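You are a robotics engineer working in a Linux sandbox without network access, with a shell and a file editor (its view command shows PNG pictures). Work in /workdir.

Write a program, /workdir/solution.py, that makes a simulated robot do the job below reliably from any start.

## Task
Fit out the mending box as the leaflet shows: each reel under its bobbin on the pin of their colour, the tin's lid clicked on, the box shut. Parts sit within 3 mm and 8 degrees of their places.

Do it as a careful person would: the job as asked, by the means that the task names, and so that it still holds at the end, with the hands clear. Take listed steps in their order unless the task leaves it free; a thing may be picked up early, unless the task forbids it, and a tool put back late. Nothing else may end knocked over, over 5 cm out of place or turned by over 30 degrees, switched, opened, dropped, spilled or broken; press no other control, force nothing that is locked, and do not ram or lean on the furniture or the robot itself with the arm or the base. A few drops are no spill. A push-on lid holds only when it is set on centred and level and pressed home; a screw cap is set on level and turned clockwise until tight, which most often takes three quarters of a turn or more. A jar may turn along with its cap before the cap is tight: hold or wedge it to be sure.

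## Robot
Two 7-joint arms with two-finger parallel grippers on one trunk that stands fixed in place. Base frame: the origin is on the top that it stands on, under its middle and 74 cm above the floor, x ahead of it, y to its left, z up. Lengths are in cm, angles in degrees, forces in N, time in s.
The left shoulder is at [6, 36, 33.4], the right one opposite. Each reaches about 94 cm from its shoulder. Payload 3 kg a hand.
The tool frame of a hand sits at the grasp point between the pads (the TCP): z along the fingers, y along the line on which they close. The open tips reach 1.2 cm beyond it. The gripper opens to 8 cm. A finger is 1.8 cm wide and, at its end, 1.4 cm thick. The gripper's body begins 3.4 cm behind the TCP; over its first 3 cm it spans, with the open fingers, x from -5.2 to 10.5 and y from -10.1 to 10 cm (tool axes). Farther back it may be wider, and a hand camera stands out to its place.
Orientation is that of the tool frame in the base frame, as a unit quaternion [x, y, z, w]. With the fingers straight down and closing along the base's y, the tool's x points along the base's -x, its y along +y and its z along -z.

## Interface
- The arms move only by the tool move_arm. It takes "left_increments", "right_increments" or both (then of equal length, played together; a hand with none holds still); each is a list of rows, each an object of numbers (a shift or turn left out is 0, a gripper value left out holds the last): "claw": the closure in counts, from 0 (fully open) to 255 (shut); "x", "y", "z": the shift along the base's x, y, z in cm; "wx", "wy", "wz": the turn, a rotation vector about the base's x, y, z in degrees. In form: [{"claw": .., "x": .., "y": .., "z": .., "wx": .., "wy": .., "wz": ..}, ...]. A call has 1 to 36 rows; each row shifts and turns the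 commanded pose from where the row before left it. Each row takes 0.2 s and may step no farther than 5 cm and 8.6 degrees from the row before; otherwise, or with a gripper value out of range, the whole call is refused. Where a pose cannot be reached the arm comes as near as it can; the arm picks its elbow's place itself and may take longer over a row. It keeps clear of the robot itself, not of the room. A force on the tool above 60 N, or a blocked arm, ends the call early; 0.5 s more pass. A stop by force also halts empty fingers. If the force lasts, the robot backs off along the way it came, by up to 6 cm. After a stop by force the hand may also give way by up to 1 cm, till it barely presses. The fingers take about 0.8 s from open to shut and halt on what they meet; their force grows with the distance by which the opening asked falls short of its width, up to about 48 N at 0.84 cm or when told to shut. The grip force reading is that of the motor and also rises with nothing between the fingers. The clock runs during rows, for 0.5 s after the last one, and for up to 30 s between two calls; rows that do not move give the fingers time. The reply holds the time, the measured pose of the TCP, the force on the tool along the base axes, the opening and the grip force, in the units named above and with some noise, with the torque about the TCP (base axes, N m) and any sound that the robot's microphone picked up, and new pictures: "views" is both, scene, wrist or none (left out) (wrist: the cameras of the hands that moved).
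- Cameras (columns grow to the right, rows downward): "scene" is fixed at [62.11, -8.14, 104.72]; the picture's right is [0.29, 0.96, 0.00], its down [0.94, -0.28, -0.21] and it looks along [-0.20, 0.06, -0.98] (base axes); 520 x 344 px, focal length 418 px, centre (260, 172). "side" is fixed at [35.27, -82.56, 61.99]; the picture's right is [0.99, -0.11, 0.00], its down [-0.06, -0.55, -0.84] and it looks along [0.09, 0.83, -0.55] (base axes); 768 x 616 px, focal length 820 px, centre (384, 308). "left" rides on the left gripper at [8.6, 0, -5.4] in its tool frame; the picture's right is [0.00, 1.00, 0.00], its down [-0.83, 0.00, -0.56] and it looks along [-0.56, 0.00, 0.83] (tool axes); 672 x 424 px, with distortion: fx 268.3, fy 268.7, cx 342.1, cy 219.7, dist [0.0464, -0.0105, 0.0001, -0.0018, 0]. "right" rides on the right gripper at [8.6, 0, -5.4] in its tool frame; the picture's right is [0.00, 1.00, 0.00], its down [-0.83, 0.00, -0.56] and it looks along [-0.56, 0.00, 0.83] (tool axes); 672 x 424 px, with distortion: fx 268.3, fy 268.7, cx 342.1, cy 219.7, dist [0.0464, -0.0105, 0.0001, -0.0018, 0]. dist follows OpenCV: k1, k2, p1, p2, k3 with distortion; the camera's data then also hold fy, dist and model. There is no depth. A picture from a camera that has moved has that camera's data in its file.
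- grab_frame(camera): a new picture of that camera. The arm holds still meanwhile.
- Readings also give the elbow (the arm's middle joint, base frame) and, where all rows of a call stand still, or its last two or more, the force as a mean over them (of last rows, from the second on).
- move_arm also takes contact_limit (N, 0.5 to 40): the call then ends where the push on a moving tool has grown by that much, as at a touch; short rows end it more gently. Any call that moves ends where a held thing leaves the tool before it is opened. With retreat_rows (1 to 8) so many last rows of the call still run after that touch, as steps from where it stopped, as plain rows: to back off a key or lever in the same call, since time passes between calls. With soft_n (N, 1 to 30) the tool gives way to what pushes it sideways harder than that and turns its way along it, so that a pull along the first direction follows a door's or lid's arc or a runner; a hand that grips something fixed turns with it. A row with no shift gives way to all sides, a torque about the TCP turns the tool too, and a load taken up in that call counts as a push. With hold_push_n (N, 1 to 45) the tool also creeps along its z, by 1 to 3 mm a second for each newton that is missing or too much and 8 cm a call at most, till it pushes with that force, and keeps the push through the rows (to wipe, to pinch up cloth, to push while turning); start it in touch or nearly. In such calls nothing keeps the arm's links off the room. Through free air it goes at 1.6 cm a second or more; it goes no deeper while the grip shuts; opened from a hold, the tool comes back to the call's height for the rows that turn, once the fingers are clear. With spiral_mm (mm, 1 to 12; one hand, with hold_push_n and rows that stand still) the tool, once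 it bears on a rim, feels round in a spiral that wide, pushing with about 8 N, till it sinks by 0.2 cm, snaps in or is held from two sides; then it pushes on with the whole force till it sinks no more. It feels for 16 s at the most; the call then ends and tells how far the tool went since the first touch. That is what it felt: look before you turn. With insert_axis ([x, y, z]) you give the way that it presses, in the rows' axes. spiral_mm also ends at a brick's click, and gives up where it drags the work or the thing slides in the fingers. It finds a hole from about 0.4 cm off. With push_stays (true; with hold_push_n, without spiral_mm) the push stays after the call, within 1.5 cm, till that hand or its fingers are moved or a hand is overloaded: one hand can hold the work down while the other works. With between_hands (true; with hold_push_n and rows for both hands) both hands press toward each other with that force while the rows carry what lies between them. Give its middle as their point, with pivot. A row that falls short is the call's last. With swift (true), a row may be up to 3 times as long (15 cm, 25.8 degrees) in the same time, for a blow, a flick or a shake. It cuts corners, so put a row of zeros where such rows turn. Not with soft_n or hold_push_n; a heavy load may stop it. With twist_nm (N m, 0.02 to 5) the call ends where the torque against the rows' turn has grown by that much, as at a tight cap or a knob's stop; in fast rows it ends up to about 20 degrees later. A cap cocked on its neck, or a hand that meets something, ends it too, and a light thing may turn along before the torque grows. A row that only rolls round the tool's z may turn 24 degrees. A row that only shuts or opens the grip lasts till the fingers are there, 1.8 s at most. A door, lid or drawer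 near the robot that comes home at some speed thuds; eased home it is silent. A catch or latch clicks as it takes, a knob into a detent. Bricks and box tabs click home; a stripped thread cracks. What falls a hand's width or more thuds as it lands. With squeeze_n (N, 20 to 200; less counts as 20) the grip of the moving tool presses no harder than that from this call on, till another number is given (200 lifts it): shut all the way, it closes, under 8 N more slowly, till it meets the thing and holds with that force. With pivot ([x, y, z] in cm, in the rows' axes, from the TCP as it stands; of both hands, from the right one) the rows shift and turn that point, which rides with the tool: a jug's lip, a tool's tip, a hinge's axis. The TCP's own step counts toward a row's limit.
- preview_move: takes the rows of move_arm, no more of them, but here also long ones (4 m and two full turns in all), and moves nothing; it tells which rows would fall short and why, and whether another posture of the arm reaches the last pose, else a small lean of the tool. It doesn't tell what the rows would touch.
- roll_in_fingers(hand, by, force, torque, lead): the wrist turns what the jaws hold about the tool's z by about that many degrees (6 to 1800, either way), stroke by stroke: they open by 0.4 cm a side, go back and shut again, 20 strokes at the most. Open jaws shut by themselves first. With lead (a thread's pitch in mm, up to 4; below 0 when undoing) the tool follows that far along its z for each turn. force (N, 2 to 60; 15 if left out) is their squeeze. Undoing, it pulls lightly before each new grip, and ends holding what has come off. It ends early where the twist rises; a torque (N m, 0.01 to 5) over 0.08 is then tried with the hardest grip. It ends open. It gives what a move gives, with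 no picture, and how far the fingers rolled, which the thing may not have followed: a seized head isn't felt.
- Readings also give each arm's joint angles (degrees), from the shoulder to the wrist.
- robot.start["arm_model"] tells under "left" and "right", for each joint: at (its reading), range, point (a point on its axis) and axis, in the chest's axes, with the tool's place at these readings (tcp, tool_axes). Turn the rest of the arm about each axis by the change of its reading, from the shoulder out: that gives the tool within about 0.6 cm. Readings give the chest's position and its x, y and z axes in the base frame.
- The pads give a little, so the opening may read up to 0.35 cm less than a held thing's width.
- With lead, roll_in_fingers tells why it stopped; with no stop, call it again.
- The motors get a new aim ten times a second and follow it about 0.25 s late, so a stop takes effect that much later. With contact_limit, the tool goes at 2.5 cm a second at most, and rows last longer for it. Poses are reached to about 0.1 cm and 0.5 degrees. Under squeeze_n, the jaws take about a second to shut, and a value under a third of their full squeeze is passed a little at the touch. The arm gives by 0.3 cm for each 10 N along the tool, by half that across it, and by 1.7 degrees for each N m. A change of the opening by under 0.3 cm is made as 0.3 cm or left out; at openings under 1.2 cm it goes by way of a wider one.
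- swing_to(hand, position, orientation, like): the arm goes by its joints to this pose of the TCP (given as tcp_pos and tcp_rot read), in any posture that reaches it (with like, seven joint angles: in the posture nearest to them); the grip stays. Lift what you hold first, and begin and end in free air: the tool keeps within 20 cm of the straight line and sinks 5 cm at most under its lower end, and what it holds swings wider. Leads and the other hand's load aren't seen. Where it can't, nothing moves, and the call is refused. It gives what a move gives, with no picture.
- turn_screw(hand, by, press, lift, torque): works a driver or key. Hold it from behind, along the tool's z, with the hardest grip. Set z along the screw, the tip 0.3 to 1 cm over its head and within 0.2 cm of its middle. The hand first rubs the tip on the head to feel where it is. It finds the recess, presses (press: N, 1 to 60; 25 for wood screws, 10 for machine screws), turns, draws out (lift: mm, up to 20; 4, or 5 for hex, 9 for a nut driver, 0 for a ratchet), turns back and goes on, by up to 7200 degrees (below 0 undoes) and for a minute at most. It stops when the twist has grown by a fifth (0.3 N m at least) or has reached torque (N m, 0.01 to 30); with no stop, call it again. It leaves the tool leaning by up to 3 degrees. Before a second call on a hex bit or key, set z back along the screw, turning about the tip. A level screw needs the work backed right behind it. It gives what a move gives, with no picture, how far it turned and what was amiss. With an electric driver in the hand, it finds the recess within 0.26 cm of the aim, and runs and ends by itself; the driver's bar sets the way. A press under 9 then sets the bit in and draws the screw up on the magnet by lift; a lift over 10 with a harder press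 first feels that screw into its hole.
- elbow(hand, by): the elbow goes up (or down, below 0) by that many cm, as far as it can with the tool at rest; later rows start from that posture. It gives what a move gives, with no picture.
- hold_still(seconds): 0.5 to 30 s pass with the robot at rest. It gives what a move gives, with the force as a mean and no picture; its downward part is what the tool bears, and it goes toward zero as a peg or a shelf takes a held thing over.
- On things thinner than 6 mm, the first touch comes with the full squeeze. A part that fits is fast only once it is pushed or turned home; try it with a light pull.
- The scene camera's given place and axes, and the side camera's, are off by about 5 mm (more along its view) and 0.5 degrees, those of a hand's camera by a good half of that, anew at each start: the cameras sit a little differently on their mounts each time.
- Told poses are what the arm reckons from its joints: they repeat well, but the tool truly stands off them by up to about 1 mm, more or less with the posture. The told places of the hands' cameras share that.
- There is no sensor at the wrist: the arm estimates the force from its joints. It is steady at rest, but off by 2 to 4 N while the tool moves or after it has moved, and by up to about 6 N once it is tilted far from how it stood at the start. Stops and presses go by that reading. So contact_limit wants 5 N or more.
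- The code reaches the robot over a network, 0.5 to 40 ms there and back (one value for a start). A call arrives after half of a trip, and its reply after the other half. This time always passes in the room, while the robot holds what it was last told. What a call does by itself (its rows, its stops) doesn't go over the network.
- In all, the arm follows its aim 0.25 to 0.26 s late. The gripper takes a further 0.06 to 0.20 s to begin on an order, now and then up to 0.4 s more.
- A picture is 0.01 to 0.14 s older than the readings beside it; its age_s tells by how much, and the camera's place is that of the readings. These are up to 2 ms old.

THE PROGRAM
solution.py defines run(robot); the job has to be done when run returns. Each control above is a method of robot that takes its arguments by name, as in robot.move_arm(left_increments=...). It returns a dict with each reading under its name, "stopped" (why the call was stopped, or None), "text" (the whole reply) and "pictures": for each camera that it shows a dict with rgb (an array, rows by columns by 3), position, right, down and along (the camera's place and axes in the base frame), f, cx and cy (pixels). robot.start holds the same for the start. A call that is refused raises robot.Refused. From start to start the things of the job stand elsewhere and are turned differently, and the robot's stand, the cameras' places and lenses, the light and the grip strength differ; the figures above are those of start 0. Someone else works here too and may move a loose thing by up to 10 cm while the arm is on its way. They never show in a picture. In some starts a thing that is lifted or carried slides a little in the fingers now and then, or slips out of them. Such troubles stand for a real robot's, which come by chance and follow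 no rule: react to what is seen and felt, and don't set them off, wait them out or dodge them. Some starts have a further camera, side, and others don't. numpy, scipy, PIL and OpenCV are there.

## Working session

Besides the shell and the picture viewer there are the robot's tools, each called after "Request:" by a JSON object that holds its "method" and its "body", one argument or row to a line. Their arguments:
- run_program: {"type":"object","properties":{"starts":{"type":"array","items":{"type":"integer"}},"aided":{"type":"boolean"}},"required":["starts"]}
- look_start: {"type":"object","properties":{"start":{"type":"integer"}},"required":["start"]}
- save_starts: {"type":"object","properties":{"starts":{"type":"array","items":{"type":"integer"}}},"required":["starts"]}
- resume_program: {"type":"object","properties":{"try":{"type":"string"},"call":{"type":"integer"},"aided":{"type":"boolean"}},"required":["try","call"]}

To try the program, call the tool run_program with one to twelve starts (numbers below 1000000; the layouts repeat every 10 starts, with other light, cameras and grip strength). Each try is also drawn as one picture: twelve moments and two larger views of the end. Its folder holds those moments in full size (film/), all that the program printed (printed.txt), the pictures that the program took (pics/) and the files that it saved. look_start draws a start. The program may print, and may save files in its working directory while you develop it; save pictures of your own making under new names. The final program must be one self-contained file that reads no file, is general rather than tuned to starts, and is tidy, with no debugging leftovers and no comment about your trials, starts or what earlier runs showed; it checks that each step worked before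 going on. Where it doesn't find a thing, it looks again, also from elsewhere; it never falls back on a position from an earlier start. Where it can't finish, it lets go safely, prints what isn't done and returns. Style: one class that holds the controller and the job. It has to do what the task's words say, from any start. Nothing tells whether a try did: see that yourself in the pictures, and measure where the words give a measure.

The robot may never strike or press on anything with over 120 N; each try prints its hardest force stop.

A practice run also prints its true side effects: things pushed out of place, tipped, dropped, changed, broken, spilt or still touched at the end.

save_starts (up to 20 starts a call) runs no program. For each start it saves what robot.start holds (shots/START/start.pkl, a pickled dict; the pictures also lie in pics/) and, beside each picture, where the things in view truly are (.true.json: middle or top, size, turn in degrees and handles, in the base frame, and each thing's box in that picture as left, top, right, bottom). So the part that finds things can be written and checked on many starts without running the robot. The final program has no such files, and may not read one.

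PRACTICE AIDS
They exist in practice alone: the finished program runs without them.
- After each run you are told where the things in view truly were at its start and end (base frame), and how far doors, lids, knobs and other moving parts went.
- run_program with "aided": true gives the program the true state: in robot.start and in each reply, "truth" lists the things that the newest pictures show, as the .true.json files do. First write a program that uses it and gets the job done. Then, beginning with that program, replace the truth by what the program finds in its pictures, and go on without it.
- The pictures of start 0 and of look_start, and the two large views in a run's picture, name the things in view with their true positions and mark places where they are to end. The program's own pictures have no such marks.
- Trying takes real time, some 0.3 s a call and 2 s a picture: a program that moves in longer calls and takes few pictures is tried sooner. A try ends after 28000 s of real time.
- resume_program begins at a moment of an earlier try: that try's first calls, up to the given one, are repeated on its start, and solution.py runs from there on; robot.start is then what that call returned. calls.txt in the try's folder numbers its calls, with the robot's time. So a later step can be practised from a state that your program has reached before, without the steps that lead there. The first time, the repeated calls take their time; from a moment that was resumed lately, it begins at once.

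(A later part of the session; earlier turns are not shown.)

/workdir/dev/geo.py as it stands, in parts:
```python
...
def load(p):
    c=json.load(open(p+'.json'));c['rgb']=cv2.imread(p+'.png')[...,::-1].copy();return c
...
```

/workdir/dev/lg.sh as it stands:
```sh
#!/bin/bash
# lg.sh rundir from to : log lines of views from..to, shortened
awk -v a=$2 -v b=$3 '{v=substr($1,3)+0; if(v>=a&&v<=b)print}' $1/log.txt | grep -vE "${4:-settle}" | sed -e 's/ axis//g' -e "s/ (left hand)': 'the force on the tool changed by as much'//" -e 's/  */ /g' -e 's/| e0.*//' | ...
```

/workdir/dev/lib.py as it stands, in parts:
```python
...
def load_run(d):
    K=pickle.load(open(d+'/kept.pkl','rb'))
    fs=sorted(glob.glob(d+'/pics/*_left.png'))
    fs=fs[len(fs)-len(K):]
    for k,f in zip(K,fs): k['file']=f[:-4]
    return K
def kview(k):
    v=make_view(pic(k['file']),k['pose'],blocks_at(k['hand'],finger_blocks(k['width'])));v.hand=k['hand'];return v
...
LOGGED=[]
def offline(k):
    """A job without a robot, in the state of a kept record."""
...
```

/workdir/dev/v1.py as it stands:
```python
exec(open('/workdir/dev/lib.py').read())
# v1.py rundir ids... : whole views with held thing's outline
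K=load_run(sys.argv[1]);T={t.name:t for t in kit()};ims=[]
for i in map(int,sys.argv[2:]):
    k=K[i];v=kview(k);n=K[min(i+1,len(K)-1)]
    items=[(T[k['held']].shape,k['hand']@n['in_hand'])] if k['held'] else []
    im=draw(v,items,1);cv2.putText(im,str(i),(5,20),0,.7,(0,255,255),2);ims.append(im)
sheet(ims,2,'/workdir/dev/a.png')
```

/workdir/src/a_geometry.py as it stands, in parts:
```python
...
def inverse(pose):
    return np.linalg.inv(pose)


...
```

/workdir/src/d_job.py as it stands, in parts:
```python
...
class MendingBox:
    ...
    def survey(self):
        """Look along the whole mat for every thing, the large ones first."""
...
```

Request:
{"method": "run_program", "body": {
  "starts": [0,1,5,6],
  "aided": true
}}

```text
start 0: the program ran to its end; ended at 190 s after 95 calls; force stops 0; side effects: none; picture: runs/011_start0/film.png
truly, at the start (base frame, cm): long divider middle [43.1, -8.1, 2.4], turned 39.0 degrees; short divider middle [41.0, -16.9, 2.4], turned 39.0 degrees; short divider middle [55.3, -5.3, 2.4], turned 39.0 degrees; red cotton reel middle [53.7, 25.6, 2.7], turned 39.0 degrees; red wound bobbin middle [53.0, 17.4, 1.5], turned 39.0 degrees; yellow cotton reel middle [44.8, 18.4, 2.7], turned 39.0 degrees; yellow wound bobbin middle [61.9, 24.5, 1.5], turned 39.0 degrees; green cotton reel middle [58.1, 29.2, 2.7], turned 39.0 degrees; green wound bobbin middle [48.6, 13.8, 1.5], turned 39.0 degrees; blue cotton reel middle [49.3, 22.0, 2.7], turned 39.0 degrees; blue wound bobbin middle [57.5, 20.9, 1.5], turned 39.0 degrees; pincushion middle [65.4, 18.4, 2.6], turned 39.0 degrees; round tape measure middle [53.8, 9.0, 1.8], turned 39.0 degrees; thread wax cake middle [70.2, 12.6, 1.8], turned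 39.0 degrees; button tin middle [59.6, 13.7, 2.0], turned 39.0 degrees; thimble middle [60.5, 4.7, 2.0], turned 39.0 degrees
truly, at the end (base frame, cm): long divider middle [35.0, 2.3, 2.9], turned 39.0 degrees; short divider middle [38.0, 4.8, 2.9], turned 129.0 degrees; short divider middle [31.8, -0.2, 2.9], turned 129.0 degrees; red cotton reel middle [53.7, 25.6, 2.7], turned 39.0 degrees; red wound bobbin middle [53.0, 17.4, 1.5], turned 39.0 degrees; yellow cotton reel middle [44.8, 18.4, 2.7], turned 39.0 degrees; yellow wound bobbin middle [61.9, 24.5, 1.5], turned 39.0 degrees; green cotton reel middle [58.1, 29.2, 2.7], turned 39.0 degrees; green wound bobbin middle [48.6, 13.8, 1.5], turned 39.0 degrees; blue cotton reel middle [49.3, 22.0, 2.7], turned 39.0 degrees; blue wound bobbin middle [57.5, 20.9, 1.5], turned 39.0 degrees; pincushion middle [65.4, 18.4, 2.6], turned 39.0 degrees; round tape measure middle [53.8, 9.0, 1.8], turned 39.0 degrees; thread wax cake middle [70.2, 12.6, 1.8], turned 39.0 degrees; button tin middle [59.6, 13.7, 2.0], turned 39.0 degrees; thimble middle [60.5, 4.7, 2.0], turned 39.0 degrees
long divider: DROPPED

start 1: the program ran to its end; ended at 674 s after 231 calls; force stops 3, the hardest at 79 N; side effects: mb short0 is still touched; picture: runs/011_start1/film.png
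truly, at the start (base frame, cm): long divider middle [44.9, -5.7, 2.1], turned 40.0 degrees; short divider middle [42.9, -14.6, 2.1], turned 40.0 degrees; short divider middle [57.1, -2.8, 2.1], turned 40.0 degrees; red cotton reel middle [55.0, 28.1, 2.4], turned 40.0 degrees; red wound bobbin middle [54.5, 19.8, 1.2], turned 40.0 degrees; yellow cotton reel middle [46.3, 20.8, 2.4], turned 40.0 degrees; yellow wound bobbin middle [63.3, 27.1, 1.2], turned 40.0 degrees; green cotton reel middle [59.4, 31.7, 2.4], turned 40.0 degrees; green wound bobbin middle [50.1, 16.2, 1.2], turned 40.0 degrees; blue cotton reel middle [50.7, 24.4, 2.4], turned 40.0 degrees; blue wound bobbin middle [58.9, 23.5, 1.2], turned 40.0 degrees; pincushion middle [66.9, 21.0, 2.3], turned 40.0 degrees; round tape measure middle [55.4, 11.4, 1.5], turned 40.0 degrees; thread wax cake middle [71.7, 15.3, 1.5], turned 40.0 degrees; button tin middle [61.1, 16.2, 1.7], turned 40.0 degrees; thimble middle [62.1, 7.3, 1.7], turned 40.0 degrees
truly, at the end (base frame, cm): long divider middle [36.7, 4.4, 2.6], turned 39.0 degrees; short divider middle [50.4, -13.0, 9.5], turned -98.0 degrees; short divider middle [33.6, 1.8, 2.6], turned 130.0 degrees; red cotton reel middle [55.1, 28.0, 2.4], turned 40.0 degrees; red wound bobbin middle [54.5, 19.8, 1.2], turned 40.0 degrees; yellow cotton reel middle [46.3, 20.7, 2.4], turned 40.0 degrees; yellow wound bobbin middle [63.3, 27.1, 1.2], turned 40.0 degrees; green cotton reel middle [59.4, 31.7, 2.4], turned 40.0 degrees; green wound bobbin middle [50.2, 16.1, 1.2], turned 40.0 degrees; blue cotton reel middle [50.7, 24.3, 2.4], turned 40.0 degrees; blue wound bobbin middle [58.9, 23.4, 1.2], turned 40.0 degrees; pincushion middle [66.9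, 21.0, 2.3], turned 40.0 degrees; round tape measure middle [55.4, 11.4, 1.5], turned 40.0 degrees; thread wax cake middle [71.7, 15.2, 1.5], turned 40.0 degrees; button tin middle [61.2, 16.2, 1.7], turned 40.0 degrees; thimble middle [62.2, 7.2, 1.7], turned 40.0 degrees
long divider: DROPPED
second short divider: DROPPED
second short divider: the grip missed it
second short divider: it slipped out of the fingers
second short divider: it is no longer where it was
second short divider: it is no longer where it was
second short divider: the grip missed it
Stopped, as the second short divider could not be fitted. Not done: second short divider, red reel, yellow reel, green reel, blue reel, red bobbin, yellow bobbin, green bobbin, blue bobbin, thimble, wax cake, pincushion, button tin, tape measure, tin's lid, box's lid

start 5: the program ran to its end; ended at 309 s after 134 calls; force stops 13, the hardest at 74 N; side effects: none; picture: runs/011_start5/film.png
truly, at the start (base frame, cm): long divider middle [51.1, -3.2, 1.5], turned 42.0 degrees; short divider middle [49.5, -12.1, 1.5], turned 42.0 degrees; short divider middle [63.1, 0.4, 1.5], turned 42.0 degrees; red cotton reel middle [59.6, 31.1, 1.8], turned 42.0 degrees; red wound bobbin middle [59.5, 22.8, 0.6], turned 42.0 degrees; yellow cotton reel middle [51.2, 23.4, 1.8], turned 42.0 degrees; yellow wound bobbin middle [67.9, 30.5, 0.6], turned 42.0 degrees; green cotton reel middle [63.8, 34.9, 1.8], turned 42.0 degrees; green wound bobbin middle [55.3, 19.0, 0.6], turned 42.0 degrees; blue cotton reel middle [55.4, 27.2, 1.8], turned 42.0 degrees; blue wound bobbin middle [63.7, 26.7, 0.6], turned 42.0 degrees; pincushion middle [71.8, 24.6, 1.8], turned 42.0 degrees; round tape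 measure middle [60.7, 14.5, 0.9], turned 42.0 degrees; thread wax cake middle [76.8, 19.1, 0.9], turned 42.0 degrees; button tin middle [66.2, 19.5, 1.2], turned 42.0 degrees; thimble middle [67.6, 10.6, 1.1], turned 42.0 degrees
truly, at the end (base frame, cm): long divider middle [42.4, 6.5, 2.0], turned 43.0 degrees; short divider middle [49.5, -12.1, 1.5], turned 42.0 degrees; short divider middle [52.0, -2.6, 3.7], turned 90.0 degrees; red cotton reel middle [59.6, 31.1, 1.8], turned 42.0 degrees; red wound bobbin middle [59.5, 22.8, 0.6], turned 42.0 degrees; yellow cotton reel middle [51.2, 23.4, 1.8], turned 42.0 degrees; yellow wound bobbin middle [67.9, 30.5, 0.6], turned 42.0 degrees; green cotton reel middle [63.8, 34.9, 1.8], turned 42.0 degrees; green wound bobbin middle [55.3, 19.0, 0.6], turned 42.0 degrees; blue cotton reel middle [55.4, 27.2, 1.8], turned 42.0 degrees; blue wound bobbin middle [63.7, 26.7, 0.6], turned 42.0 degrees; pincushion middle [71.8, 24.6, 1.8], turned 42.0 degrees; round tape measure middle [60.7, 14.5, 0.9], turned 42.0 degrees; thread wax cake middle [76.8, 19.1, 0.9], turned 42.0 degrees; button tin middle [66.2, 19.5, 1.2], turned 42.0 degrees; thimble middle [67.6, 10.6, 1.1], turned 42.0 degrees
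long divider: DROPPED
first short divider: DROPPED
first short divider: the right hand missed it
first short divider: the right hand missed it
first short divider: the right hand missed it
first short divider: the right hand missed it
first short divider: the right hand missed it
Stopped, as the first short divider could not be fitted. Not done: first short divider, second short divider, red reel, yellow reel, green reel, blue reel, red bobbin, yellow bobbin, green bobbin, blue bobbin, thimble, wax cake, pincushion, button tin, tape measure, tin's lid, box's lid
While letting go: the right hand missed it

start 6: the program ran to its end; ended at 762 s after 242 calls; force stops 0; side effects: none; picture: runs/011_start6/film.png
truly, at the start (base frame, cm): long divider middle [51.0, -2.9, 1.8], turned 42.0 degrees; short divider middle [49.3, -11.8, 1.8], turned 42.0 degrees; short divider middle [63.0, 0.5, 1.8], turned 42.0 degrees; red cotton reel middle [59.8, 31.3, 2.1], turned 42.0 degrees; red wound bobbin middle [59.6, 23.0, 0.9], turned 42.0 degrees; yellow cotton reel middle [51.4, 23.7, 2.1], turned 42.0 degrees; yellow wound bobbin middle [68.1, 30.6, 0.9], turned 42.0 degrees; green cotton reel middle [64.1, 35.1, 2.1], turned 42.0 degrees; green wound bobbin middle [55.4, 19.2, 0.9], turned 42.0 degrees; blue cotton reel middle [55.6, 27.5, 2.1], turned 42.0 degrees; blue wound bobbin middle [63.9, 26.8, 0.9], turned 42.0 degrees; pincushion middle [71.9, 24.7, 2.1], turned 42.0 degrees; round tape measure middle [60.8, 14.7, 1.2], turned 42.0 degrees; thread wax cake middle [77.0, 19.1, 1.2], turned 42.0 degrees; button tin middle [66.4, 19.7, 1.5], turned 42.0 degrees; thimble middle [67.7, 10.8, 1.4], turned 42.0 degrees
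truly, at the end (base frame, cm): long divider middle [45.4, 3.0, 1.5], turned 42.0 degrees; short divider middle [49.3, -11.8, 1.8], turned 42.0 degrees; short divider middle [63.0, 0.5, 1.8], turned 42.0 degrees; red cotton reel middle [59.8, 31.3, 2.1], turned 42.0 degrees; red wound bobbin middle [59.6, 23.0, 0.9], turned 42.0 degrees; yellow cotton reel middle [51.4, 23.7, 2.1], turned 42.0 degrees; yellow wound bobbin middle [68.1, 30.6, 0.9], turned 42.0 degrees; green cotton reel middle [64.1, 35.1, 2.1], turned 42.0 degrees; green wound bobbin middle [55.4, 19.2, 0.9], turned 42.0 degrees; blue cotton reel middle [55.6, 27.5, 2.1], turned 42.0 degrees; blue wound bobbin middle [63.9, 26.8, 0.9], turned 42.0 degrees; pincushion middle [71.9, 24.7, 2.1], turned 42.0 degrees; round tape measure middle [60.8, 14.7, 1.2], turned 42.0 degrees; thread wax cake middle [77.0, 19.1, 1.2], turned 42.0 degrees; button tin middle [66.4, 19.7, 1.5], turned 42.0 degrees; thimble middle [67.7, 10.8, 1.4], turned 42.0 degrees
long divider: it is not between the fingers
long divider: DROPPED
long divider: the fingers met something on their way down
long divider: the fingers met something on their way down
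long divider: the fingers met something on their way down
long divider: the grip missed it
Stopped, as the long divider could not be fitted. Not done: long divider, first short divider, second short divider, red reel, yellow reel, green reel, blue reel, red bobbin, yellow bobbin, green bobbin, blue bobbin, thimble, wax cake, pincushion, button tin, tape measure, tin's lid, box's lid
```

```bash
cd /workdir && X="settle|spot|track box|there\?|place yaw|stopped in row [0-9]+ \(left hand\)': 'the force on the tool changed"; dev/lg.sh runs/011_start1 11 200 "$X" | head -100; echo; dev/lg.sh runs/011_start5 24 36 "$X" | head -34
```

```text
[v11] in hand e0.78 c1.00 [-0.05 0. -2.57] yaw -180.0 [-0.1 0. ]
[v11] SHORT 67.50 [-5.82 6.92 -0.02] [12.1, 25.0, 32.5, 130.1, -26.7, 30.7, -74.4]
[v11] TROUBLE DROPPED
[v11] == long divider 67.50
[v16] seek long divider 0.68 e0.68 c1.00 [ -0. -13.02 0.03] yaw -0.2 [-0. 0.1] tilt 0.07
[v16] grasp worth 4.70 drawback 0.00 open 1.80 tilt 0.07 in hand 0.00 [0. 0. 2.6]
[v17] locate e0.75 c1.00 [-0.01 0.01 -0. ] yaw 0.1 [-0. -0.] still 0.77
[v18] low 62 e0.85 c1.00 [ 0.01 0. -0. ] yaw -0.1 [ 0.1 -0.1]
[v18] gripped 0.35 20.80 [ 0. 0. -2.65]
[v19] in hand e0.70 c0.82 [ 0. 0. -2.65] yaw 179.9 [0. 0.]
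[v20] in hand e0.70 c1.00 [ 0. 0. -2.65] yaw 180.0 [0. 0.]
[v21] level [-0.08 0. 2.77] [-0. -0.11 -0.32]
[v21] inserted [0. 0.02 0.02] [0.6, -0.5, 1.1] 0.35
[v22] result 96 e0.88 c1.00 [ 0. -0. 0.04] yaw -0.1 [-0.1 0. ]
[v22] == first short divider 122.60
[v22] grasp worth 4.68 drawback 0.00 open 1.80 tilt 0.00 in hand 0.00 [ 1.7 -0. 2.6]
[v23] locate e0.78 c1.00 [-0.05 0.07 0.01] yaw 0.2 [0. 0.] still 0.81
[v24] low 68 e0.90 c1.00 [ 0. -0. -0.] yaw -0.0 [0. 0.]
[v24] gripped 0.36 21.20 [ 1.8 0. -2.65]
[v25] in hand e0.77 c1.00 [ 1.8 -0. -2.65] yaw 180.0 [-0.3 -0. ]
[v26] in hand e0.78 c1.00 [ 1.8 0. -2.65] yaw -179.9 [-0.3 0. ]
[v27] level [-0.04 -0.1 2.67] [ 0.27 -0.09 0.33]
[v27] inserted [ 0.08 0. -0.06] [0.1, -0.4, 1.7] 0.36
[v28] result 72 e0.94 c1.00 [-0. -0. 0.03] yaw -0.0 [0. 0.]
[v28] == second short divider 148.70
[v28] grasp worth 4.71 drawback 0.00 open 1.80 tilt 0.00 in hand 0.00 [ 1.7 -0. 2.6]
[v29] locate e0.77 c1.00 [-0.03 0.05 0.02] yaw 0.4 [0. 0.] still 0.76
[v30] low 103 e0.90 c1.00 [0.01 0.02 0.02] yaw -0.0 [0. 0.]
[v30] gripped 0.36 21.10 [ 1.73 0. -2.61]
[v31] in hand e0.83 c1.00 [ 1.73 0. -2.61] yaw -180.0 [-0.1 -0. ]
[v31] SHORT 161.10 [-3.36 12.85 -0.03] [14.5, 26.3, 32.2, 127.8, -26.0, 32.2, -36.4]
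[v31] TROUBLE DROPPED
[v31] == second short divider 161.10
[v36] seek second short divider 0.77 e0.79 c0.98 [ -6.51 -16.51 0.21] yaw 7.7 [-7.2 69.5] tilt 70.96
[v36] grasp worth -0.99 drawback 3.94 open 4.40 tilt 7.04 in hand 78.00 [-1.7 -1.07 1.62]
[v37] locate e0.88 c1.00 [-0.02 0. -0. ] yaw -0.0 [ 0. -0.] still 0.88
[v38] low 92 e0.92 c0.96 [ 0.01 -0. 0.01] yaw 0.0 [ 0. -0.3]
[v38] gripped 0.00 14.80 [ 1.7 -1.5 -1.14]
[v38] TROUBLE the grip missed it
[v38] == second short divider 211.80
[v43] seek second short divider 0.78 e0.81 c0.97 [ -6.81 -17.85 0.24] yaw 0.2 [-0.2 89.6] tilt 90.33
[v43] grasp worth 0.17 drawback 3.34 open 4.40 tilt 0.33 in hand 90.00 [-3.7 -1.08 1.5 ]
[v44] locate e0.77 c1.00 [-0.03 0. 0. ] yaw 0.0 [ 0.1 -0. ] still 0.91
[v45] low 76 e0.90 c1.00 [-0.03 -0.01 0.02] yaw 0.1 [ 0.1 -0.1]
[v45] gripped 2.92 20.40 [ 3.7 -1.5 -1. ]
[v46] in hand e0.67 c1.00 [ 3.7 -1.51 -1. ] yaw -0.5 [ 0.2 89.8]
[v46] right [-0. -0.03 -0.07] [ 0.32 -0. -0.32] [5.8, 44.1, -13.8, 123.7, 88.4, 100.4, -77.4] 4.00 None
[v46] right [ 0.31 -1. -0.12] [-2.75 -0.65 0.65] [10.8, 41.8, -9.1, 124.5, 94.0, 92.4, -76.3] 0.37 None
[v46] right [-1.18 0.87 1.03] [-4.5 39.96 -3.45] [14.9, 36.7, -9.8, 130.4, 98.5, 88.4, -126.1] 0.36 stopped in row 12 (right hand): the force on the tool passed its limit
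[v46] NOTE 285.80 {'stops so far': '1, the hardest at 79 N'} [1.2, 0.8, -0.2]
[v46] NOTE 287.30 {'stops so far': '1, the hardest at 79 N'} [-2.1, -0.6, 0.2]
[v46] right [-1.31 0.77 1.55] [-7.02 29.77 -7.02] [15.8, 33.2, -9.6, 133.6, 101.5, 83.7, -136.1] 0.37 stopped in row 6 (right hand): the force on the tool passed its limi
[v46] right [-1.43 7.48 2.16] [-5.72 23.63 -6.76] [14.0, 32.8, -9.9, 134.4, 100.4, 85.9, -142.6] 0.37 stopped in row 5 (right hand): the force on the tool passed its limi
[v46] right [ 4.54 28.15 -20.47] [ 47.32 -58.57 60.04] [15.0, 15.2, -13.7, 146.9, 101.9, 70.0, -126.1] 0.36 stopped in row 4 (left hand): the held thing left the tool; th
[v46] NOTE 292.40 {'stops so far': '3, the hardest at 79 N'} [1.2, -0.9, 1.2]
[v46] TROUBLE it slipped out of the fingers
[v46] == second short divider 292.40
[v46] NOTE 293.10 {'stops so far': '3, the hardest at 79 N'} [1.2, -0.9, 1.1]
[v46] NOTE 295.40 {'stops so far': '3, the hardest at 79 N'} [2.9, -1.8, -2.9]
[v47] NOTE 298.70 {'stops so far': '3, the hardest at 79 N'} [0.4, -0.4, -0.6]
[v48] NOTE 301.90 {'stops so far': '3, the hardest at 79 N'} [2.1, 1.3, -0.7]
[v49] NOTE 305.20 {'stops so far': '3, the hardest at 79 N'} [0.0, -0.1, 0.0]
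[v50] NOTE 308.40 {'stops so far': '3, the hardest at 79 N'} [-0.2, 0.7, -1.3]
[v51] seek second short divider 0.59 e0.59 c1.00 [-15.47 -12.82 6.79] yaw 2.9 [-27.1 57.3] tilt 106.88
[v51] grasp worth 2.20 drawback 2.60 open 4.40 tilt 30.32 in hand 90.00 [ 1.7 -0.6 1.5]
[v51] NOTE 332.40 {'stops so far': '3, the hardest at 79 N'} [0.9, 0.1, 0.1]
[v52] locate e0.06 c0.38 [-0.17 0.13 -0.65] yaw -1.7 [-5. -2.3] still 0.00
[v52] TROUBLE it is no longer where it was
[v52] == second short divider 332.40
[v52] NOTE 334.30 {'stops so far': '3, the hardest at 79 N'} [0.9, 0.1, 0.1]
[v52] NOTE 337.40 {'stops so far': '3, the hardest at 79 N'} [0.4, 0.4, -0.4]
[v53] NOTE 341.10 {'stops so far': '3, the hardest at 79 N'} [0.6, 0.2, -1.3]
[v54] NOTE 344.40 {'stops so far': '3, the hardest at 79 N'} [1.6, -1.6, 0.1]
[v55] NOTE 347.60 {'stops so far': '3, the hardest at 79 N'} [1.6, -1.5, -1.2]
[v56] NOTE 350.80 {'stops so far': '3, the hardest at 79 N'} [0.0, -1.6, -1.1]
[v57] seek second short divider 0.35 e0.35 c1.00 [-30.12 -5.15 3.62] yaw 90.9 [40.8 6.7] tilt 41.62
[v57] NOTE 383.20 {'stops so far': '3, the hardest at 79 N'} [0.9, -0.7, -0.1]
[v58] NOTE 386.40 {'stops so far': '3, the hardest at 79 N'} [-0.2, -1.6, 1.1]
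[v59] NOTE 389.70 {'stops so far': '3, the hardest at 79 N'} [1.6, -0.1, -0.2]
[v60] NOTE 392.90 {'stops so far': '3, the hardest at 79 N'} [0.1, -1.4, -1.8]
[v61] seek second short divider 0.39 e0.39 c1.00 [-18.18 -3.83 5.32] yaw 89.7 [53.4 0.4] tilt 53.36
[v61] NOTE 425.40 {'stops so far': '3, the hardest at 79 N'} [0.3, -1.0, 0.4]
[v62] NOTE 428.70 {'stops so far': '3, the hardest at 79 N'} [-0.1, 1.9, -2.3]
[v63] NOTE 431.90 {'stops so far': '3, the hardest at 79 N'} [-0.1, -0.3, -1.1]
[v64] NOTE 435.10 {'stops so far': '3, the hardest at 79 N'} [1.0, -0.6, 0.8]
[v65] seek second short divider 0.41 e0.41 c0.99 [23.82 10.24 2.93] yaw -0.0 [-0. 15.5] DOWN tilt 164.49
[v65] NOTE 462.60 {'stops so far': '3, the hardest at 79 N'} [0.2, 0.5, -0.4]
[v66] NOTE 465.90 {'stops so far': '3, the hardest at 79 N'} [1.0, -0.2, 0.9]
[v67] NOTE 469.10 {'stops so far': '3, the hardest at 79 N'} [0.6, 0.2, -0.1]
[v68] NOTE 472.30 {'stops so far': '3, the hardest at 79 N'} [-0.2, -0.4, -0.7]
[v69] seek second short divider 0.59 e0.66 c1.00 [-13.05 -8.68 6.93] yaw 63.6 [ 45.5 -37.6] tilt 69.84
[v69] grasp worth 2.17 drawback 2.60 open 4.40 tilt 24.47 in hand 90.00 [1.7 0.6 1.5]
[v69] NOTE 496.30 {'stops so far': '3, the hardest at 79 N'} [3.0, -1.6, -1.9]
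[v70] locate e0.05 c0.31 [-0.82 -0.02 0.58] yaw 2.1 [ 5.5 -1.3] still 0.00
[v70] TROUBLE it is no longer where it was
[v70] == second short divider 496.30
[v70] NOTE 498.40 {'stops so far': '3, the hardest at 79 N'} [2.9, -1.9, -2.1]
[v70] NOTE 501.90 {'stops so far': '3, the hardest at 79 N'} [0.8, -0.3, -0.9]
[v71] NOTE 505.60 {'stops so far': '3, the hardest at 79 N'} [1.0, 0.7, -2.1]
[v72] NOTE 508.80 {'stops so far': '3, the hardest at 79 N'} [0.5, 2.2, -0.6]

[v24] low 72 e0.83 c1.00 [0. 0.02 0.03] yaw 0.1 [0. 0.]
[v24] gripped 0.34 43.10 [ 1.65 0. -2.49]
[v25] in hand e0.78 c1.00 [ 1.65 -0. -2.49] yaw -179.8 [0.2 0. ]
[v25] TROUBLE DROPPED
[v25] == first short divider 151.40
[v30] seek first short divider 0.62 e0.62 c0.99 [-3.98 -3.33 3.94] yaw 82.9 [-79.9 10.1] tilt 90.06
[v30] grasp worth 1.87 drawback 2.86 open 4.40 tilt 3.03 in hand 90.00 [-0.3 -0.6 1.5]
[v31] locate e0.78 c1.00 [-0.04 0.02 0.1 ] yaw 0.0 [ 0.2 -0. ] still 0.73
[v32] low 102 e0.60 c1.00 [-0. -0. -0.05] yaw -0.0 [-0.1 1.6]
[v32] gripped 2.93 42.40 [-0.31 1.5 -0.58]
[v33] in hand e0.88 c1.00 [-0.33 1.49 -0.58] yaw 179.9 [ 0.1 -89.9]
[v33] right [ 0.28 -0.52 -0.05] [-1.78 -0.65 -0.32] [19.7, 44.9, -22.6, 124.9, 96.7, 102.8, -76.9] 3.99 None
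[v33] right [ 0.77 -7.04 -0.41] [-7.95 -1.7 0.57] [23.8, 42.6, -23.7, 125.4, 97.2, 96.2, -75.7] 3.99 stopped in row 5 (right hand): the force on the tool passed its limit
[v33] right [ 1.39 -6.07 -0.52] [-11.44 -2.11 0.16] [24.8, 40.9, -22.7, 125.5, 97.7, 91.0, -74.6] 3.99 stopped in row 6 (right hand): the force on the tool passed its lim
[v33] right [ 0.55 -0.47 0.3 ] [ 0.65 -1.7 0.08] [17.2, 45.6, -20.5, 123.6, 96.0, 104.3, -77.9] 3.99 None
[v33] right [-0.43 0.31 -0.28] [ 0.24 -0.89 -2.41] [2.3, -27.4, -17.9, 144.4, -8.8, 61.2, 22.8] 8.02 None
[v33] TROUBLE the right hand missed it
[v33] == first short divider 219.80
[v33] NOTE 220.70 {'stops so far': '2, the hardest at 70 N'} [-0.9, 0.6, -1.2]
[v33] right [ 0.31 -0.44 -0.07] [-1.46 -0.89 -0.08] [21.8, 45.9, -24.7, 124.5, 97.7, 104.7, -76.9] 3.99 None
[v33] right [ 0.8 -7.15 -0.44] [-7.38 -1.95 0. ] [24.4, 43.2, -24.6, 125.5, 98.2, 97.3, -76.2] 3.99 stopped in row 5 (right hand): the force on the tool passed its limit 
[v33] right [ 1.27 -6.08 -0.45] [-11.6 -2.35 0.41] [25.9, 41.0, -23.9, 125.7, 97.8, 91.7, -74.7] 3.99 stopped in row 6 (right hand): the force on the tool passed its limi
[v33] right [ 0.64 -0.49 0.25] [ 1.46 -1.46 -0.49] [17.7, 46.3, -21.2, 123.4, 96.9, 105.6, -77.8] 3.99 None
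[v33] right [-0.55 0.18 -0.17] [ 0.29 -0.67 -2.16] [3.3, -27.6, -19.0, 144.3, -9.3, 61.8, 22.7] 8.02 None
[v33] TROUBLE the right hand missed it
[v33] == first short divider 235.50
[v33] NOTE 236.40 {'stops so far': '4, the hardest at 70 N'} [-1.2, 0.8, -1.5]
[v33] right [ 0.2 -0.51 0.09] [-1.62 -1.22 0.24] [22.8, 45.9, -25.7, 124.7, 97.8, 105.2, -77.1] 3.99 None
[v33] right [ 0.78 -7.22 -0.34] [-7.38 -1.78 0.49] [25.5, 43.4, -25.7, 125.4, 98.2, 98.1, -75.8] 3.99 stopped in row 4 (right hand): the force on the tool passed its limi
[v33] right [ 1.37 -6.47 -0.2 ] [-9.33 -2.03 -0.41] [25.8, 42.0, -24.6, 125.5, 99.0, 94.5, -74.9] 3.99 stopped in row 5 (right hand): the force on the tool passed its lim
[v33] right [ 0.51 -0.39 0.15] [-0.08 -1.7 0.4 ] [19.8, 46.1, -22.9, 123.6, 96.7, 105.0, -77.6] 3.99 None
[v33] right [-0.46 0.27 -0.04] [ 0.35 -0.92 -1.91] [4.2, -27.8, -19.7, 144.2, -9.7, 61.8, 23.0] 8.02 None
[v33] TROUBLE the right hand missed it
[v33] == first short divider 251.40
```

```bash
cd /workdir && X="settle|spot|track box|there\?|place yaw|stopped in row [0-9]+ \(left hand\)': 'the force on the tool changed"; dev/lg.sh runs/011_start6 8 60 "$X" | head -40
```

```text
[v8] == long divider 34.00
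[v12] seek long divider 0.50 e0.53 c0.95 [ -2.09 -14.74 0.71] yaw -0.1 [ 0.2 37.3] tilt 37.32
[v12] grasp worth 3.59 drawback 1.07 open 1.80 tilt 22.32 in hand 15.00 [-0. -0.16 2.58]
[v13] locate e0.72 c0.91 [ 0.47 -0.02 -0.02] yaw 0.1 [-0.1 0. ] still 0.70
[v14] low 124 e0.18 c1.00 [0.07 0.07 0.33] yaw -0.0 [ 2.7 -2.2]
[v14] TROUBLE it is not between the fingers
[v14] == long divider 118.20
[v19] seek long divider 0.71 e0.71 c1.00 [ -0.04 -12.94 0.08] yaw 0.0 [-0. -9.] tilt 8.97
[v19] grasp worth 4.70 drawback 0.00 open 1.80 tilt 8.97 in hand 0.00 [0. 0. 2.6]
[v20] locate e0.68 c1.00 [-0. 0.02 -0.01] yaw -0.0 [-0. 0.] still 0.67
[v21] low 66 e0.74 c1.00 [ 0.01 0.01 -0.02] yaw -0.0 [ 0.1 -1.1]
[v21] gripped 0.33 32.00 [-0. 0. -2.52]
[v22] in hand e0.73 c1.00 [-0. -0. -2.52] yaw -179.9 [ 0. -0.]
[v22] TROUBLE DROPPED
[v22] == long divider 178.80
[v27] seek long divider 0.74 e0.74 c1.00 [ 0.01 -5.47 1.31] yaw 0.9 [-1. 88.1] tilt 91.64
[v27] drag [-0.5 0.5 0. ] [0. 0. 1.45] 3.56
[v27] dragged [-0.42 0.28 -0.14] [4.2, -4.1, 5.2]
[v31] seek long divider 0.69 e0.69 c1.00 [-0.03 -5.28 1.25] yaw -0.1 [ 0. 88.5] tilt 88.53
[v31] drag [-0.5 0.5 0. ] [0. 0. 1.44] 3.62
[v31] dragged [-0.46 0.38 -0.14] [3.4, -5.6, 6.8]
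[v35] seek long divider 0.69 e0.69 c1.00 [-0.03 -5.21 1.26] yaw -0.1 [-0. 88.9] tilt 88.89
[v35] grasp worth -11.61 drawback 3.08 open 4.40 tilt 1.11 in hand 90.00 [-0. -1.08 1.5 ]
[v36] locate e0.77 c1.00 [ 0.02 -0.01 0.07] yaw 0.0 [-0. -0.] still 0.75
[v36] TROUBLE the fingers met something on their way down
[v36] == long divider 329.60
[v41] seek long divider 0.71 e0.71 c1.00 [-0.04 -5.21 1.22] yaw -0.1 [ 0. 88.6] tilt 88.63
[v41] drag [-0.5 0.5 0. ] [0. 0. 1.44] 3.44
[v41] dragged [-0.28 0.36 -0.12] [3.6, -6.3, 7.0]
[v45] seek long divider 0.71 e0.71 c1.00 [-0.06 -5.11 1.23] yaw -0.1 [ 0. 88.5] tilt 88.53
[v45] drag [0. 0. 0.] [0. 0. 1.44] 3.48
[v45] dragged [-0.09 0.22 -0.14] [-1.3, 0.7, 7.2]
[v49] seek long divider 0.70 e0.70 c1.00 [-0.04 -5.13 1.24] yaw -0.1 [-0. 88.7] tilt 88.71
[v49] grasp worth -11.17 drawback 3.08 open 4.40 tilt 1.29 in hand 90.00 [ 0. -1.08 1.5 ]
[v50] locate e0.76 c1.00 [-0. -0.01 0.06] yaw 0.0 [-0.1 -0. ] still 0.77
[v50] TROUBLE the fingers met something on their way down
[v50] == long divider 471.90
[v55] seek long divider 0.70 e0.70 c1.00 [-0.04 -5.18 1.26] yaw 0.1 [-0.1 88.9] tilt 88.89
[v55] drag [-0.5 0.5 0. ] [0. 0. 1.43] 3.57
[v55] dragged [-0.42 0.23 -0.16] [4.5, -4.8, 6.4]
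```

View /workdir/runs/011_start5/film.png

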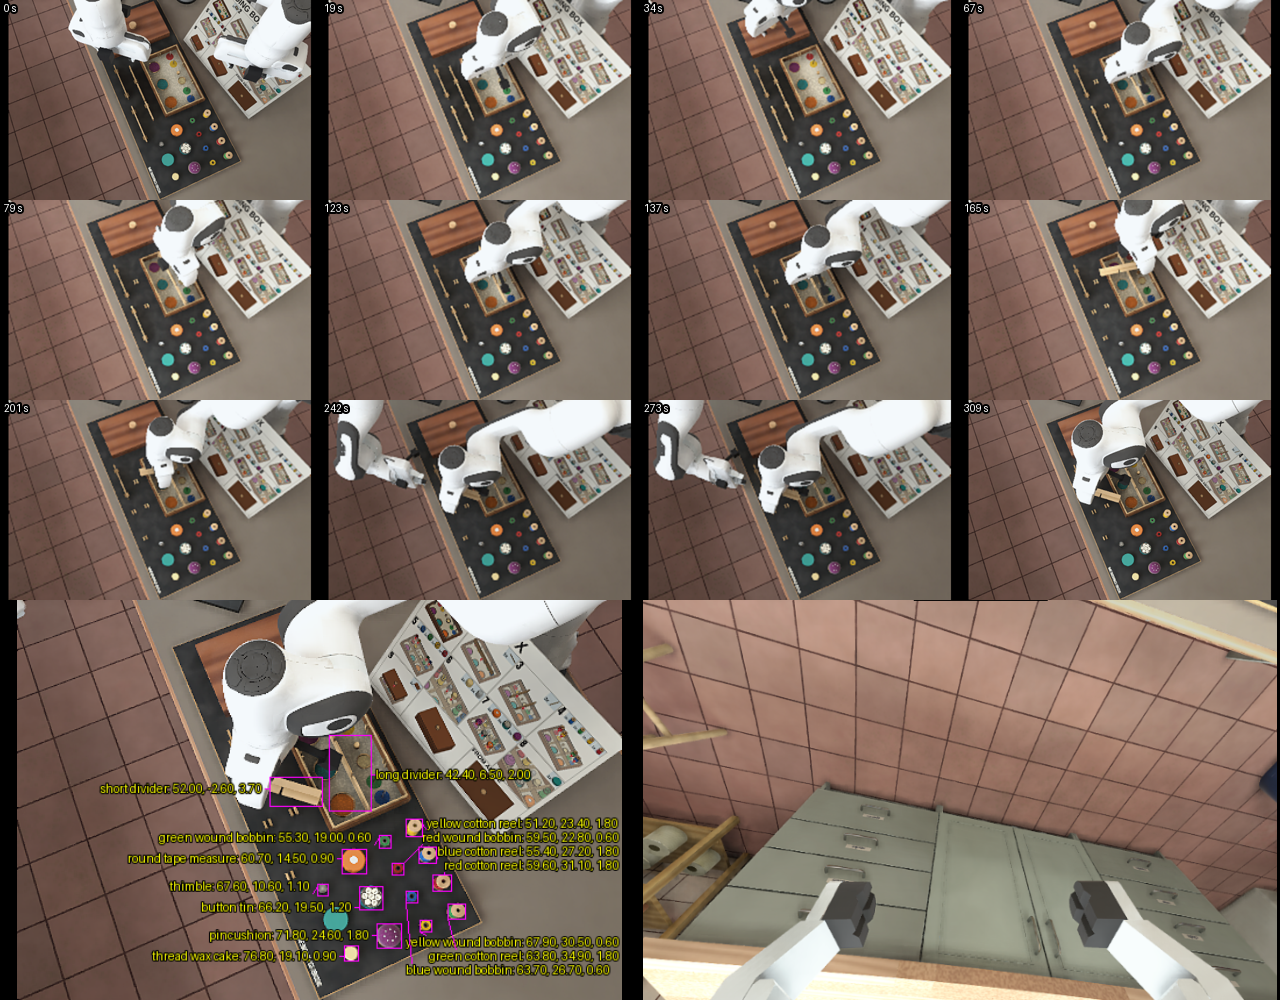

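```bash
cd /workdir && grep "spot.*divider" runs/011_start6/log.txt; python3 - <<'EOF'
import pickle,numpy as np
st=pickle.load(open('/workdir/shots/0/start.pkl','rb'))
print(st['arm_model']['right']['point'][0], st['arm_model']['right']['range'])
K=pickle.load(open('/workdir/runs/011_start5/kept.pkl','rb'));print(K[33]['hand'][:3,3])
EOF
```

```text
[v8]   spot long divider []  []
[v8]   spot long divider []  []
[v8]   spot first short divider e0.64 c1.00 [ 11.18 -18.53   0.  ] yaw -0.1 axis [0. 0.] [0.18]
[v8]   spot second short divider e0.19 c0.94 [ -8.54 -19.82   0.01] yaw -0.2 axis [0. 0.] []
[v8]   spot second short divider e0.19 c0.94 [ -8.54 -19.82   0.01] yaw -0.2 axis [0. 0.] []
[6.0, -36.0, 0.0] [[-164.0, 164.0], [-99.0, 99.0], [-164.0, 164.0], [6.0, 174.0], [-164.0, 164.0], [-33.0, 179.0], [-209.0, 119.0]]
[40.51639041  0.20166522  4.53198538]
```

```bash
cd /workdir && head -14 runs/011_start6/log.txt | cut -c1-200; grep "divider e\|mount" runs/00[67]_start6/log.txt | cut -c1-200; python3 dev/v1.py runs/011_start6 0 4 7 19
```

```text
[v-1]   right [-0.06  0.03 -0.06] [0.14 0.08 0.09] [-4.3, -25.4, -11.8, 143.0, -5.6, 62.0, 17.5] 7.99 None
[v-1] box e0.55 c0.95 [42.91  7.46  1.  ] yaw 41.9 axis [0. 0.]
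[v0] box e0.63 c0.98 [42.07  6.7   0.78] yaw 42.2 axis [0. 0.]
[v1] box e0.66 c1.00 [42.28  6.58  0.82] yaw 42.1 axis [0. 0.]
[v2] box e0.69 c0.98 [42.08  6.8   0.82] yaw 42.1 axis [0. 0.]
[v3] box e0.62 c0.96 [42.27  7.05  0.83] yaw 42.1 axis [0. 0.]
[v4] box e0.66 c1.00 [42.52  6.9   0.82] yaw 42.1 axis [0. 0.]
[v4] calibration 5 [0.28 0.45 0.54] 0.05 0.18
[v4] mount [0.18, 0.131, 0.095, 0.162, 0.075, -0.107] wobble [0.018, 0.033, 0.025, 0.028, 0.045, 0.024] [42.31  6.81  0.9 ] 42.01 [56, 56, 56, 56, 56]
[v8]   spot box's lid e0.10 c0.66 [-23.68  -4.97   0.05] yaw 89.7 axis [0. 0.] []
[v8]   spot box's lid e0.08 c0.68 [-39.84 -21.99   0.01] yaw 21.9 axis [0. 0.] []
[v8]   spot long divider []  []
[v8]   spot long divider []  []
[v8]   spot first short divider e0.64 c1.00 [ 11.18 -18.53   0.  ] yaw -0.1 axis [0. 0.] [0.18]
runs/006_start6/log.txt:[v4] mount [0.179, 0.127, 0.097, 0.168, 0.088, -0.088] wobble [0.023, 0.039, 0.036, 0.037, 0.043, 0.024] [42.3   6.81  0.89] 42.03 [56, 56, 56, 56, 56]
runs/006_start6/log.txt:[v8]   spot long divider e0.50 c1.00 [ -0.04 -13.     0.02] yaw -0.2 axis [0. 0.] [0.13]
runs/006_start6/log.txt:[v8]   spot first short divider e0.53 c1.00 [ 11.18 -18.54   0.01] yaw -0.2 axis [0. 0.] [0.49, 0.49]
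runs/006_start6/log.txt:[v8]   spot second short divider e0.49 c0.99 [ -7.23 -18.5    0.01] yaw -0.2 axis [0. 0.] []
runs/007_start6/log.txt:[v4] mount [0.181, 0.134, 0.097, 0.154, 0.087, -0.12] wobble [0.025, 0.033, 0.042, 0.029, 0.038, 0.016] [42.3   6.8   0.89] 42.00 [56, 56, 56, 56, 56]
runs/007_start6/log.txt:[v8]   spot long divider e0.57 c1.00 [ -0.03 -13.     0.  ] yaw -0.1 axis [0. 0.] []
runs/007_start6/log.txt:[v8]   spot first short divider e0.62 c1.00 [ 11.19 -18.53   0.  ] yaw -0.2 axis [0. 0.] [0.6, 0.6]
runs/007_start6/log.txt:[v8]   spot second short divider e0.60 c0.99 [ -7.23 -18.5   -0.  ] yaw -0.2 axis [0. 0.] []
```

View /workdir/dev/a.png

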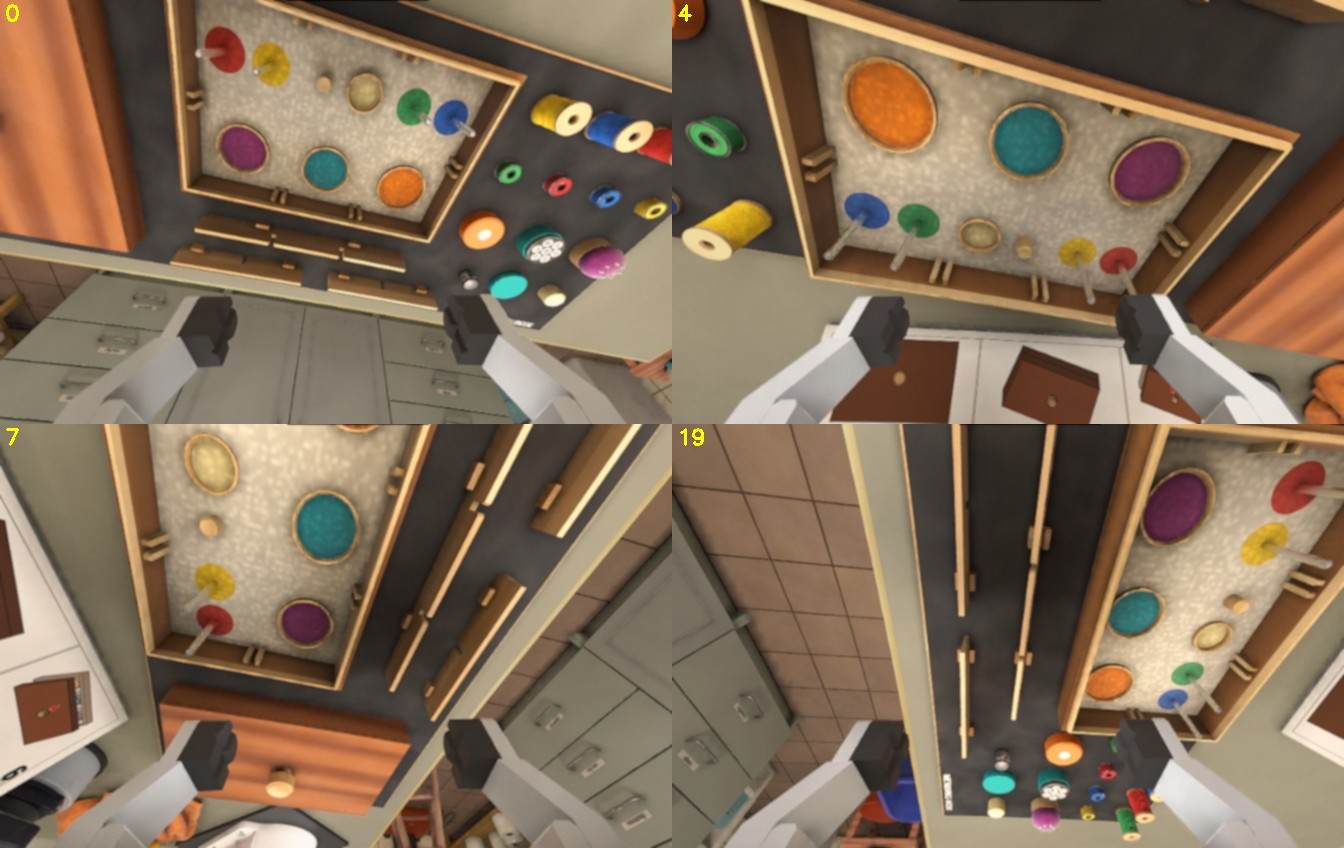

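```bash
cd /workdir && cat > dev/t4.py <<'EOF'
exec(open('/workdir/dev/lib.py').read())
import multiprocessing as mp
cv2.setNumThreads(1)
NOM={"box's lid":[(-27,-4.95)],"long divider":[(0,-13)],"tin's lid":[(27.5,-14.1)],"tape measure":[(19,-6.55)],"pincushion":[(34,-6.6)],"button tin":[(26.5,-6.6)],"red reel":[(29.4,6.4)],"yellow reel":[(18,6.4)],"green reel":[(35.1,6.4)],"blue reel":[(23.7,6.4)],"wax cake":[(34,-14.1)],"thimble":[(21.5,-14.1)],"red bobbin":[(23.7,.4)],"yellow bobbin":[(35.1,.4)],"green bobbin":[(18,.4)],"blue bobbin":[(29.4,.4)]}
NOM["first short divider"]=NOM["second short divider"]=[(11.2,-18.5),(-7.2,-18.5)]
def case(d):
    K=load_run(d);j=offline(K[8]);it=iter(K[5:9]);t0=time.time();LOGGED.clear()
    j.travel=lambda *a,**k:None;j.look=lambda:kview(next(it));j.survey()
    bad=[t.name+(' LOST' if t.lost else ' WRONG') for t in j.things if t.lost or min(np.hypot(*((inverse(j.mat)@t.pose)[:2,3]-p)) for p in NOM[t.name])>.35]
    import re
    sc={m[1]:float(m[2])*float(m[3]) for l in LOGGED for m in [re.match(r'\s+spot (.+?) e(\S+) c(\S+)',l)] if m}
    return f'{d[5:]} {time.time()-t0:.0f}s {len(LOGGED)} {bad} low: '+' '.join(f'{n}={s:.2f}' for n,s in sorted(sc.items(),key=lambda x:x[1])[:3])
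if __name__=='__main__':
    for o in mp.Pool(2).imap(case,[d for p in sys.argv[1:] for d in sorted(glob.glob(p))],1): print(o,flush=True)
EOF
ls runs | tr '\n' ' '; OMP_NUM_THREADS=1 python3 dev/t4.py 'runs/006_*' 'runs/010_start[0-3]' runs/011_start6 runs/007_start16
```

```text
002_start0 003_start0 004_start0 005_start1 005_start2 005_start3 006_start10 006_start11 006_start12 006_start13 006_start14 006_start15 006_start4 006_start5 006_start6 006_start7 006_start8 006_start9 007_start12 007_start13 007_start14 007_start15 007_start16 007_start5 007_start6 007_start7 008_start1 008_start10 008_start3 008_start6 008_start8 009_start2 010_start0 010_start1 010_start2 010_start3 010_start4 011_start0 011_start1 011_start5 011_start6 006_start10 20s 18 [] low: button tin=0.50 thimble=0.51 long divider=0.55
006_start11 64s 19 ['long divider LOST'] low: thimble=0.45 button tin=0.49 red bobbin=0.52
006_start12 75s 20 ['long divider LOST', 'second short divider LOST'] low: long divider=0.08 second short divider=0.09 thimble=0.49
006_start13 19s 18 [] low: thimble=0.45 button tin=0.48 long divider=0.49
006_start14 18s 18 [] low: thimble=0.49 button tin=0.52 pincushion=0.54
006_start15 64s 19 ['long divider LOST'] low: thimble=0.50 button tin=0.54 pincushion=0.57
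006_start4 18s 18 [] low: thimble=0.48 button tin=0.50 green bobbin=0.55
006_start5 19s 18 [] low: thimble=0.50 button tin=0.54 green bobbin=0.55
006_start6 111s 21 ['long divider LOST', 'first short divider LOST', 'second short divider LOST'] low: long divider=0.18 first short divider=0.18 second short divider=0.18
006_start7 96s 20 ['long divider LOST', 'second short divider LOST'] low: thimble=0.50 pincushion=0.56 button tin=0.56
006_start8 64s 19 ['long divider LOST'] low: thimble=0.49 button tin=0.53 pincushion=0.55
006_start9 60s 19 ['long divider LOST'] low: button tin=0.50 thimble=0.50 pincushion=0.51
010_start0 24s 18 [] low: thimble=0.47 pincushion=0.51 button tin=0.55
010_start1 24s 18 [] low: thimble=0.46 button tin=0.51 long divider=0.54
010_start2 24s 18 [] low: thimble=0.46 button tin=0.46 second short divider=0.49
010_start3 21s 18 [] low: button tin=0.50 thimble=0.52 second short divider=0.57
011_start6 167s 21 ['long divider LOST', 'second short divider LOST', "box's lid LOST"] low: box's lid=0.05 second short divider=0.18 thimble=0.51
007_start16 68s 19 ['long divider LOST'] low: thimble=0.46 button tin=0.52 pincushion=0.55
```

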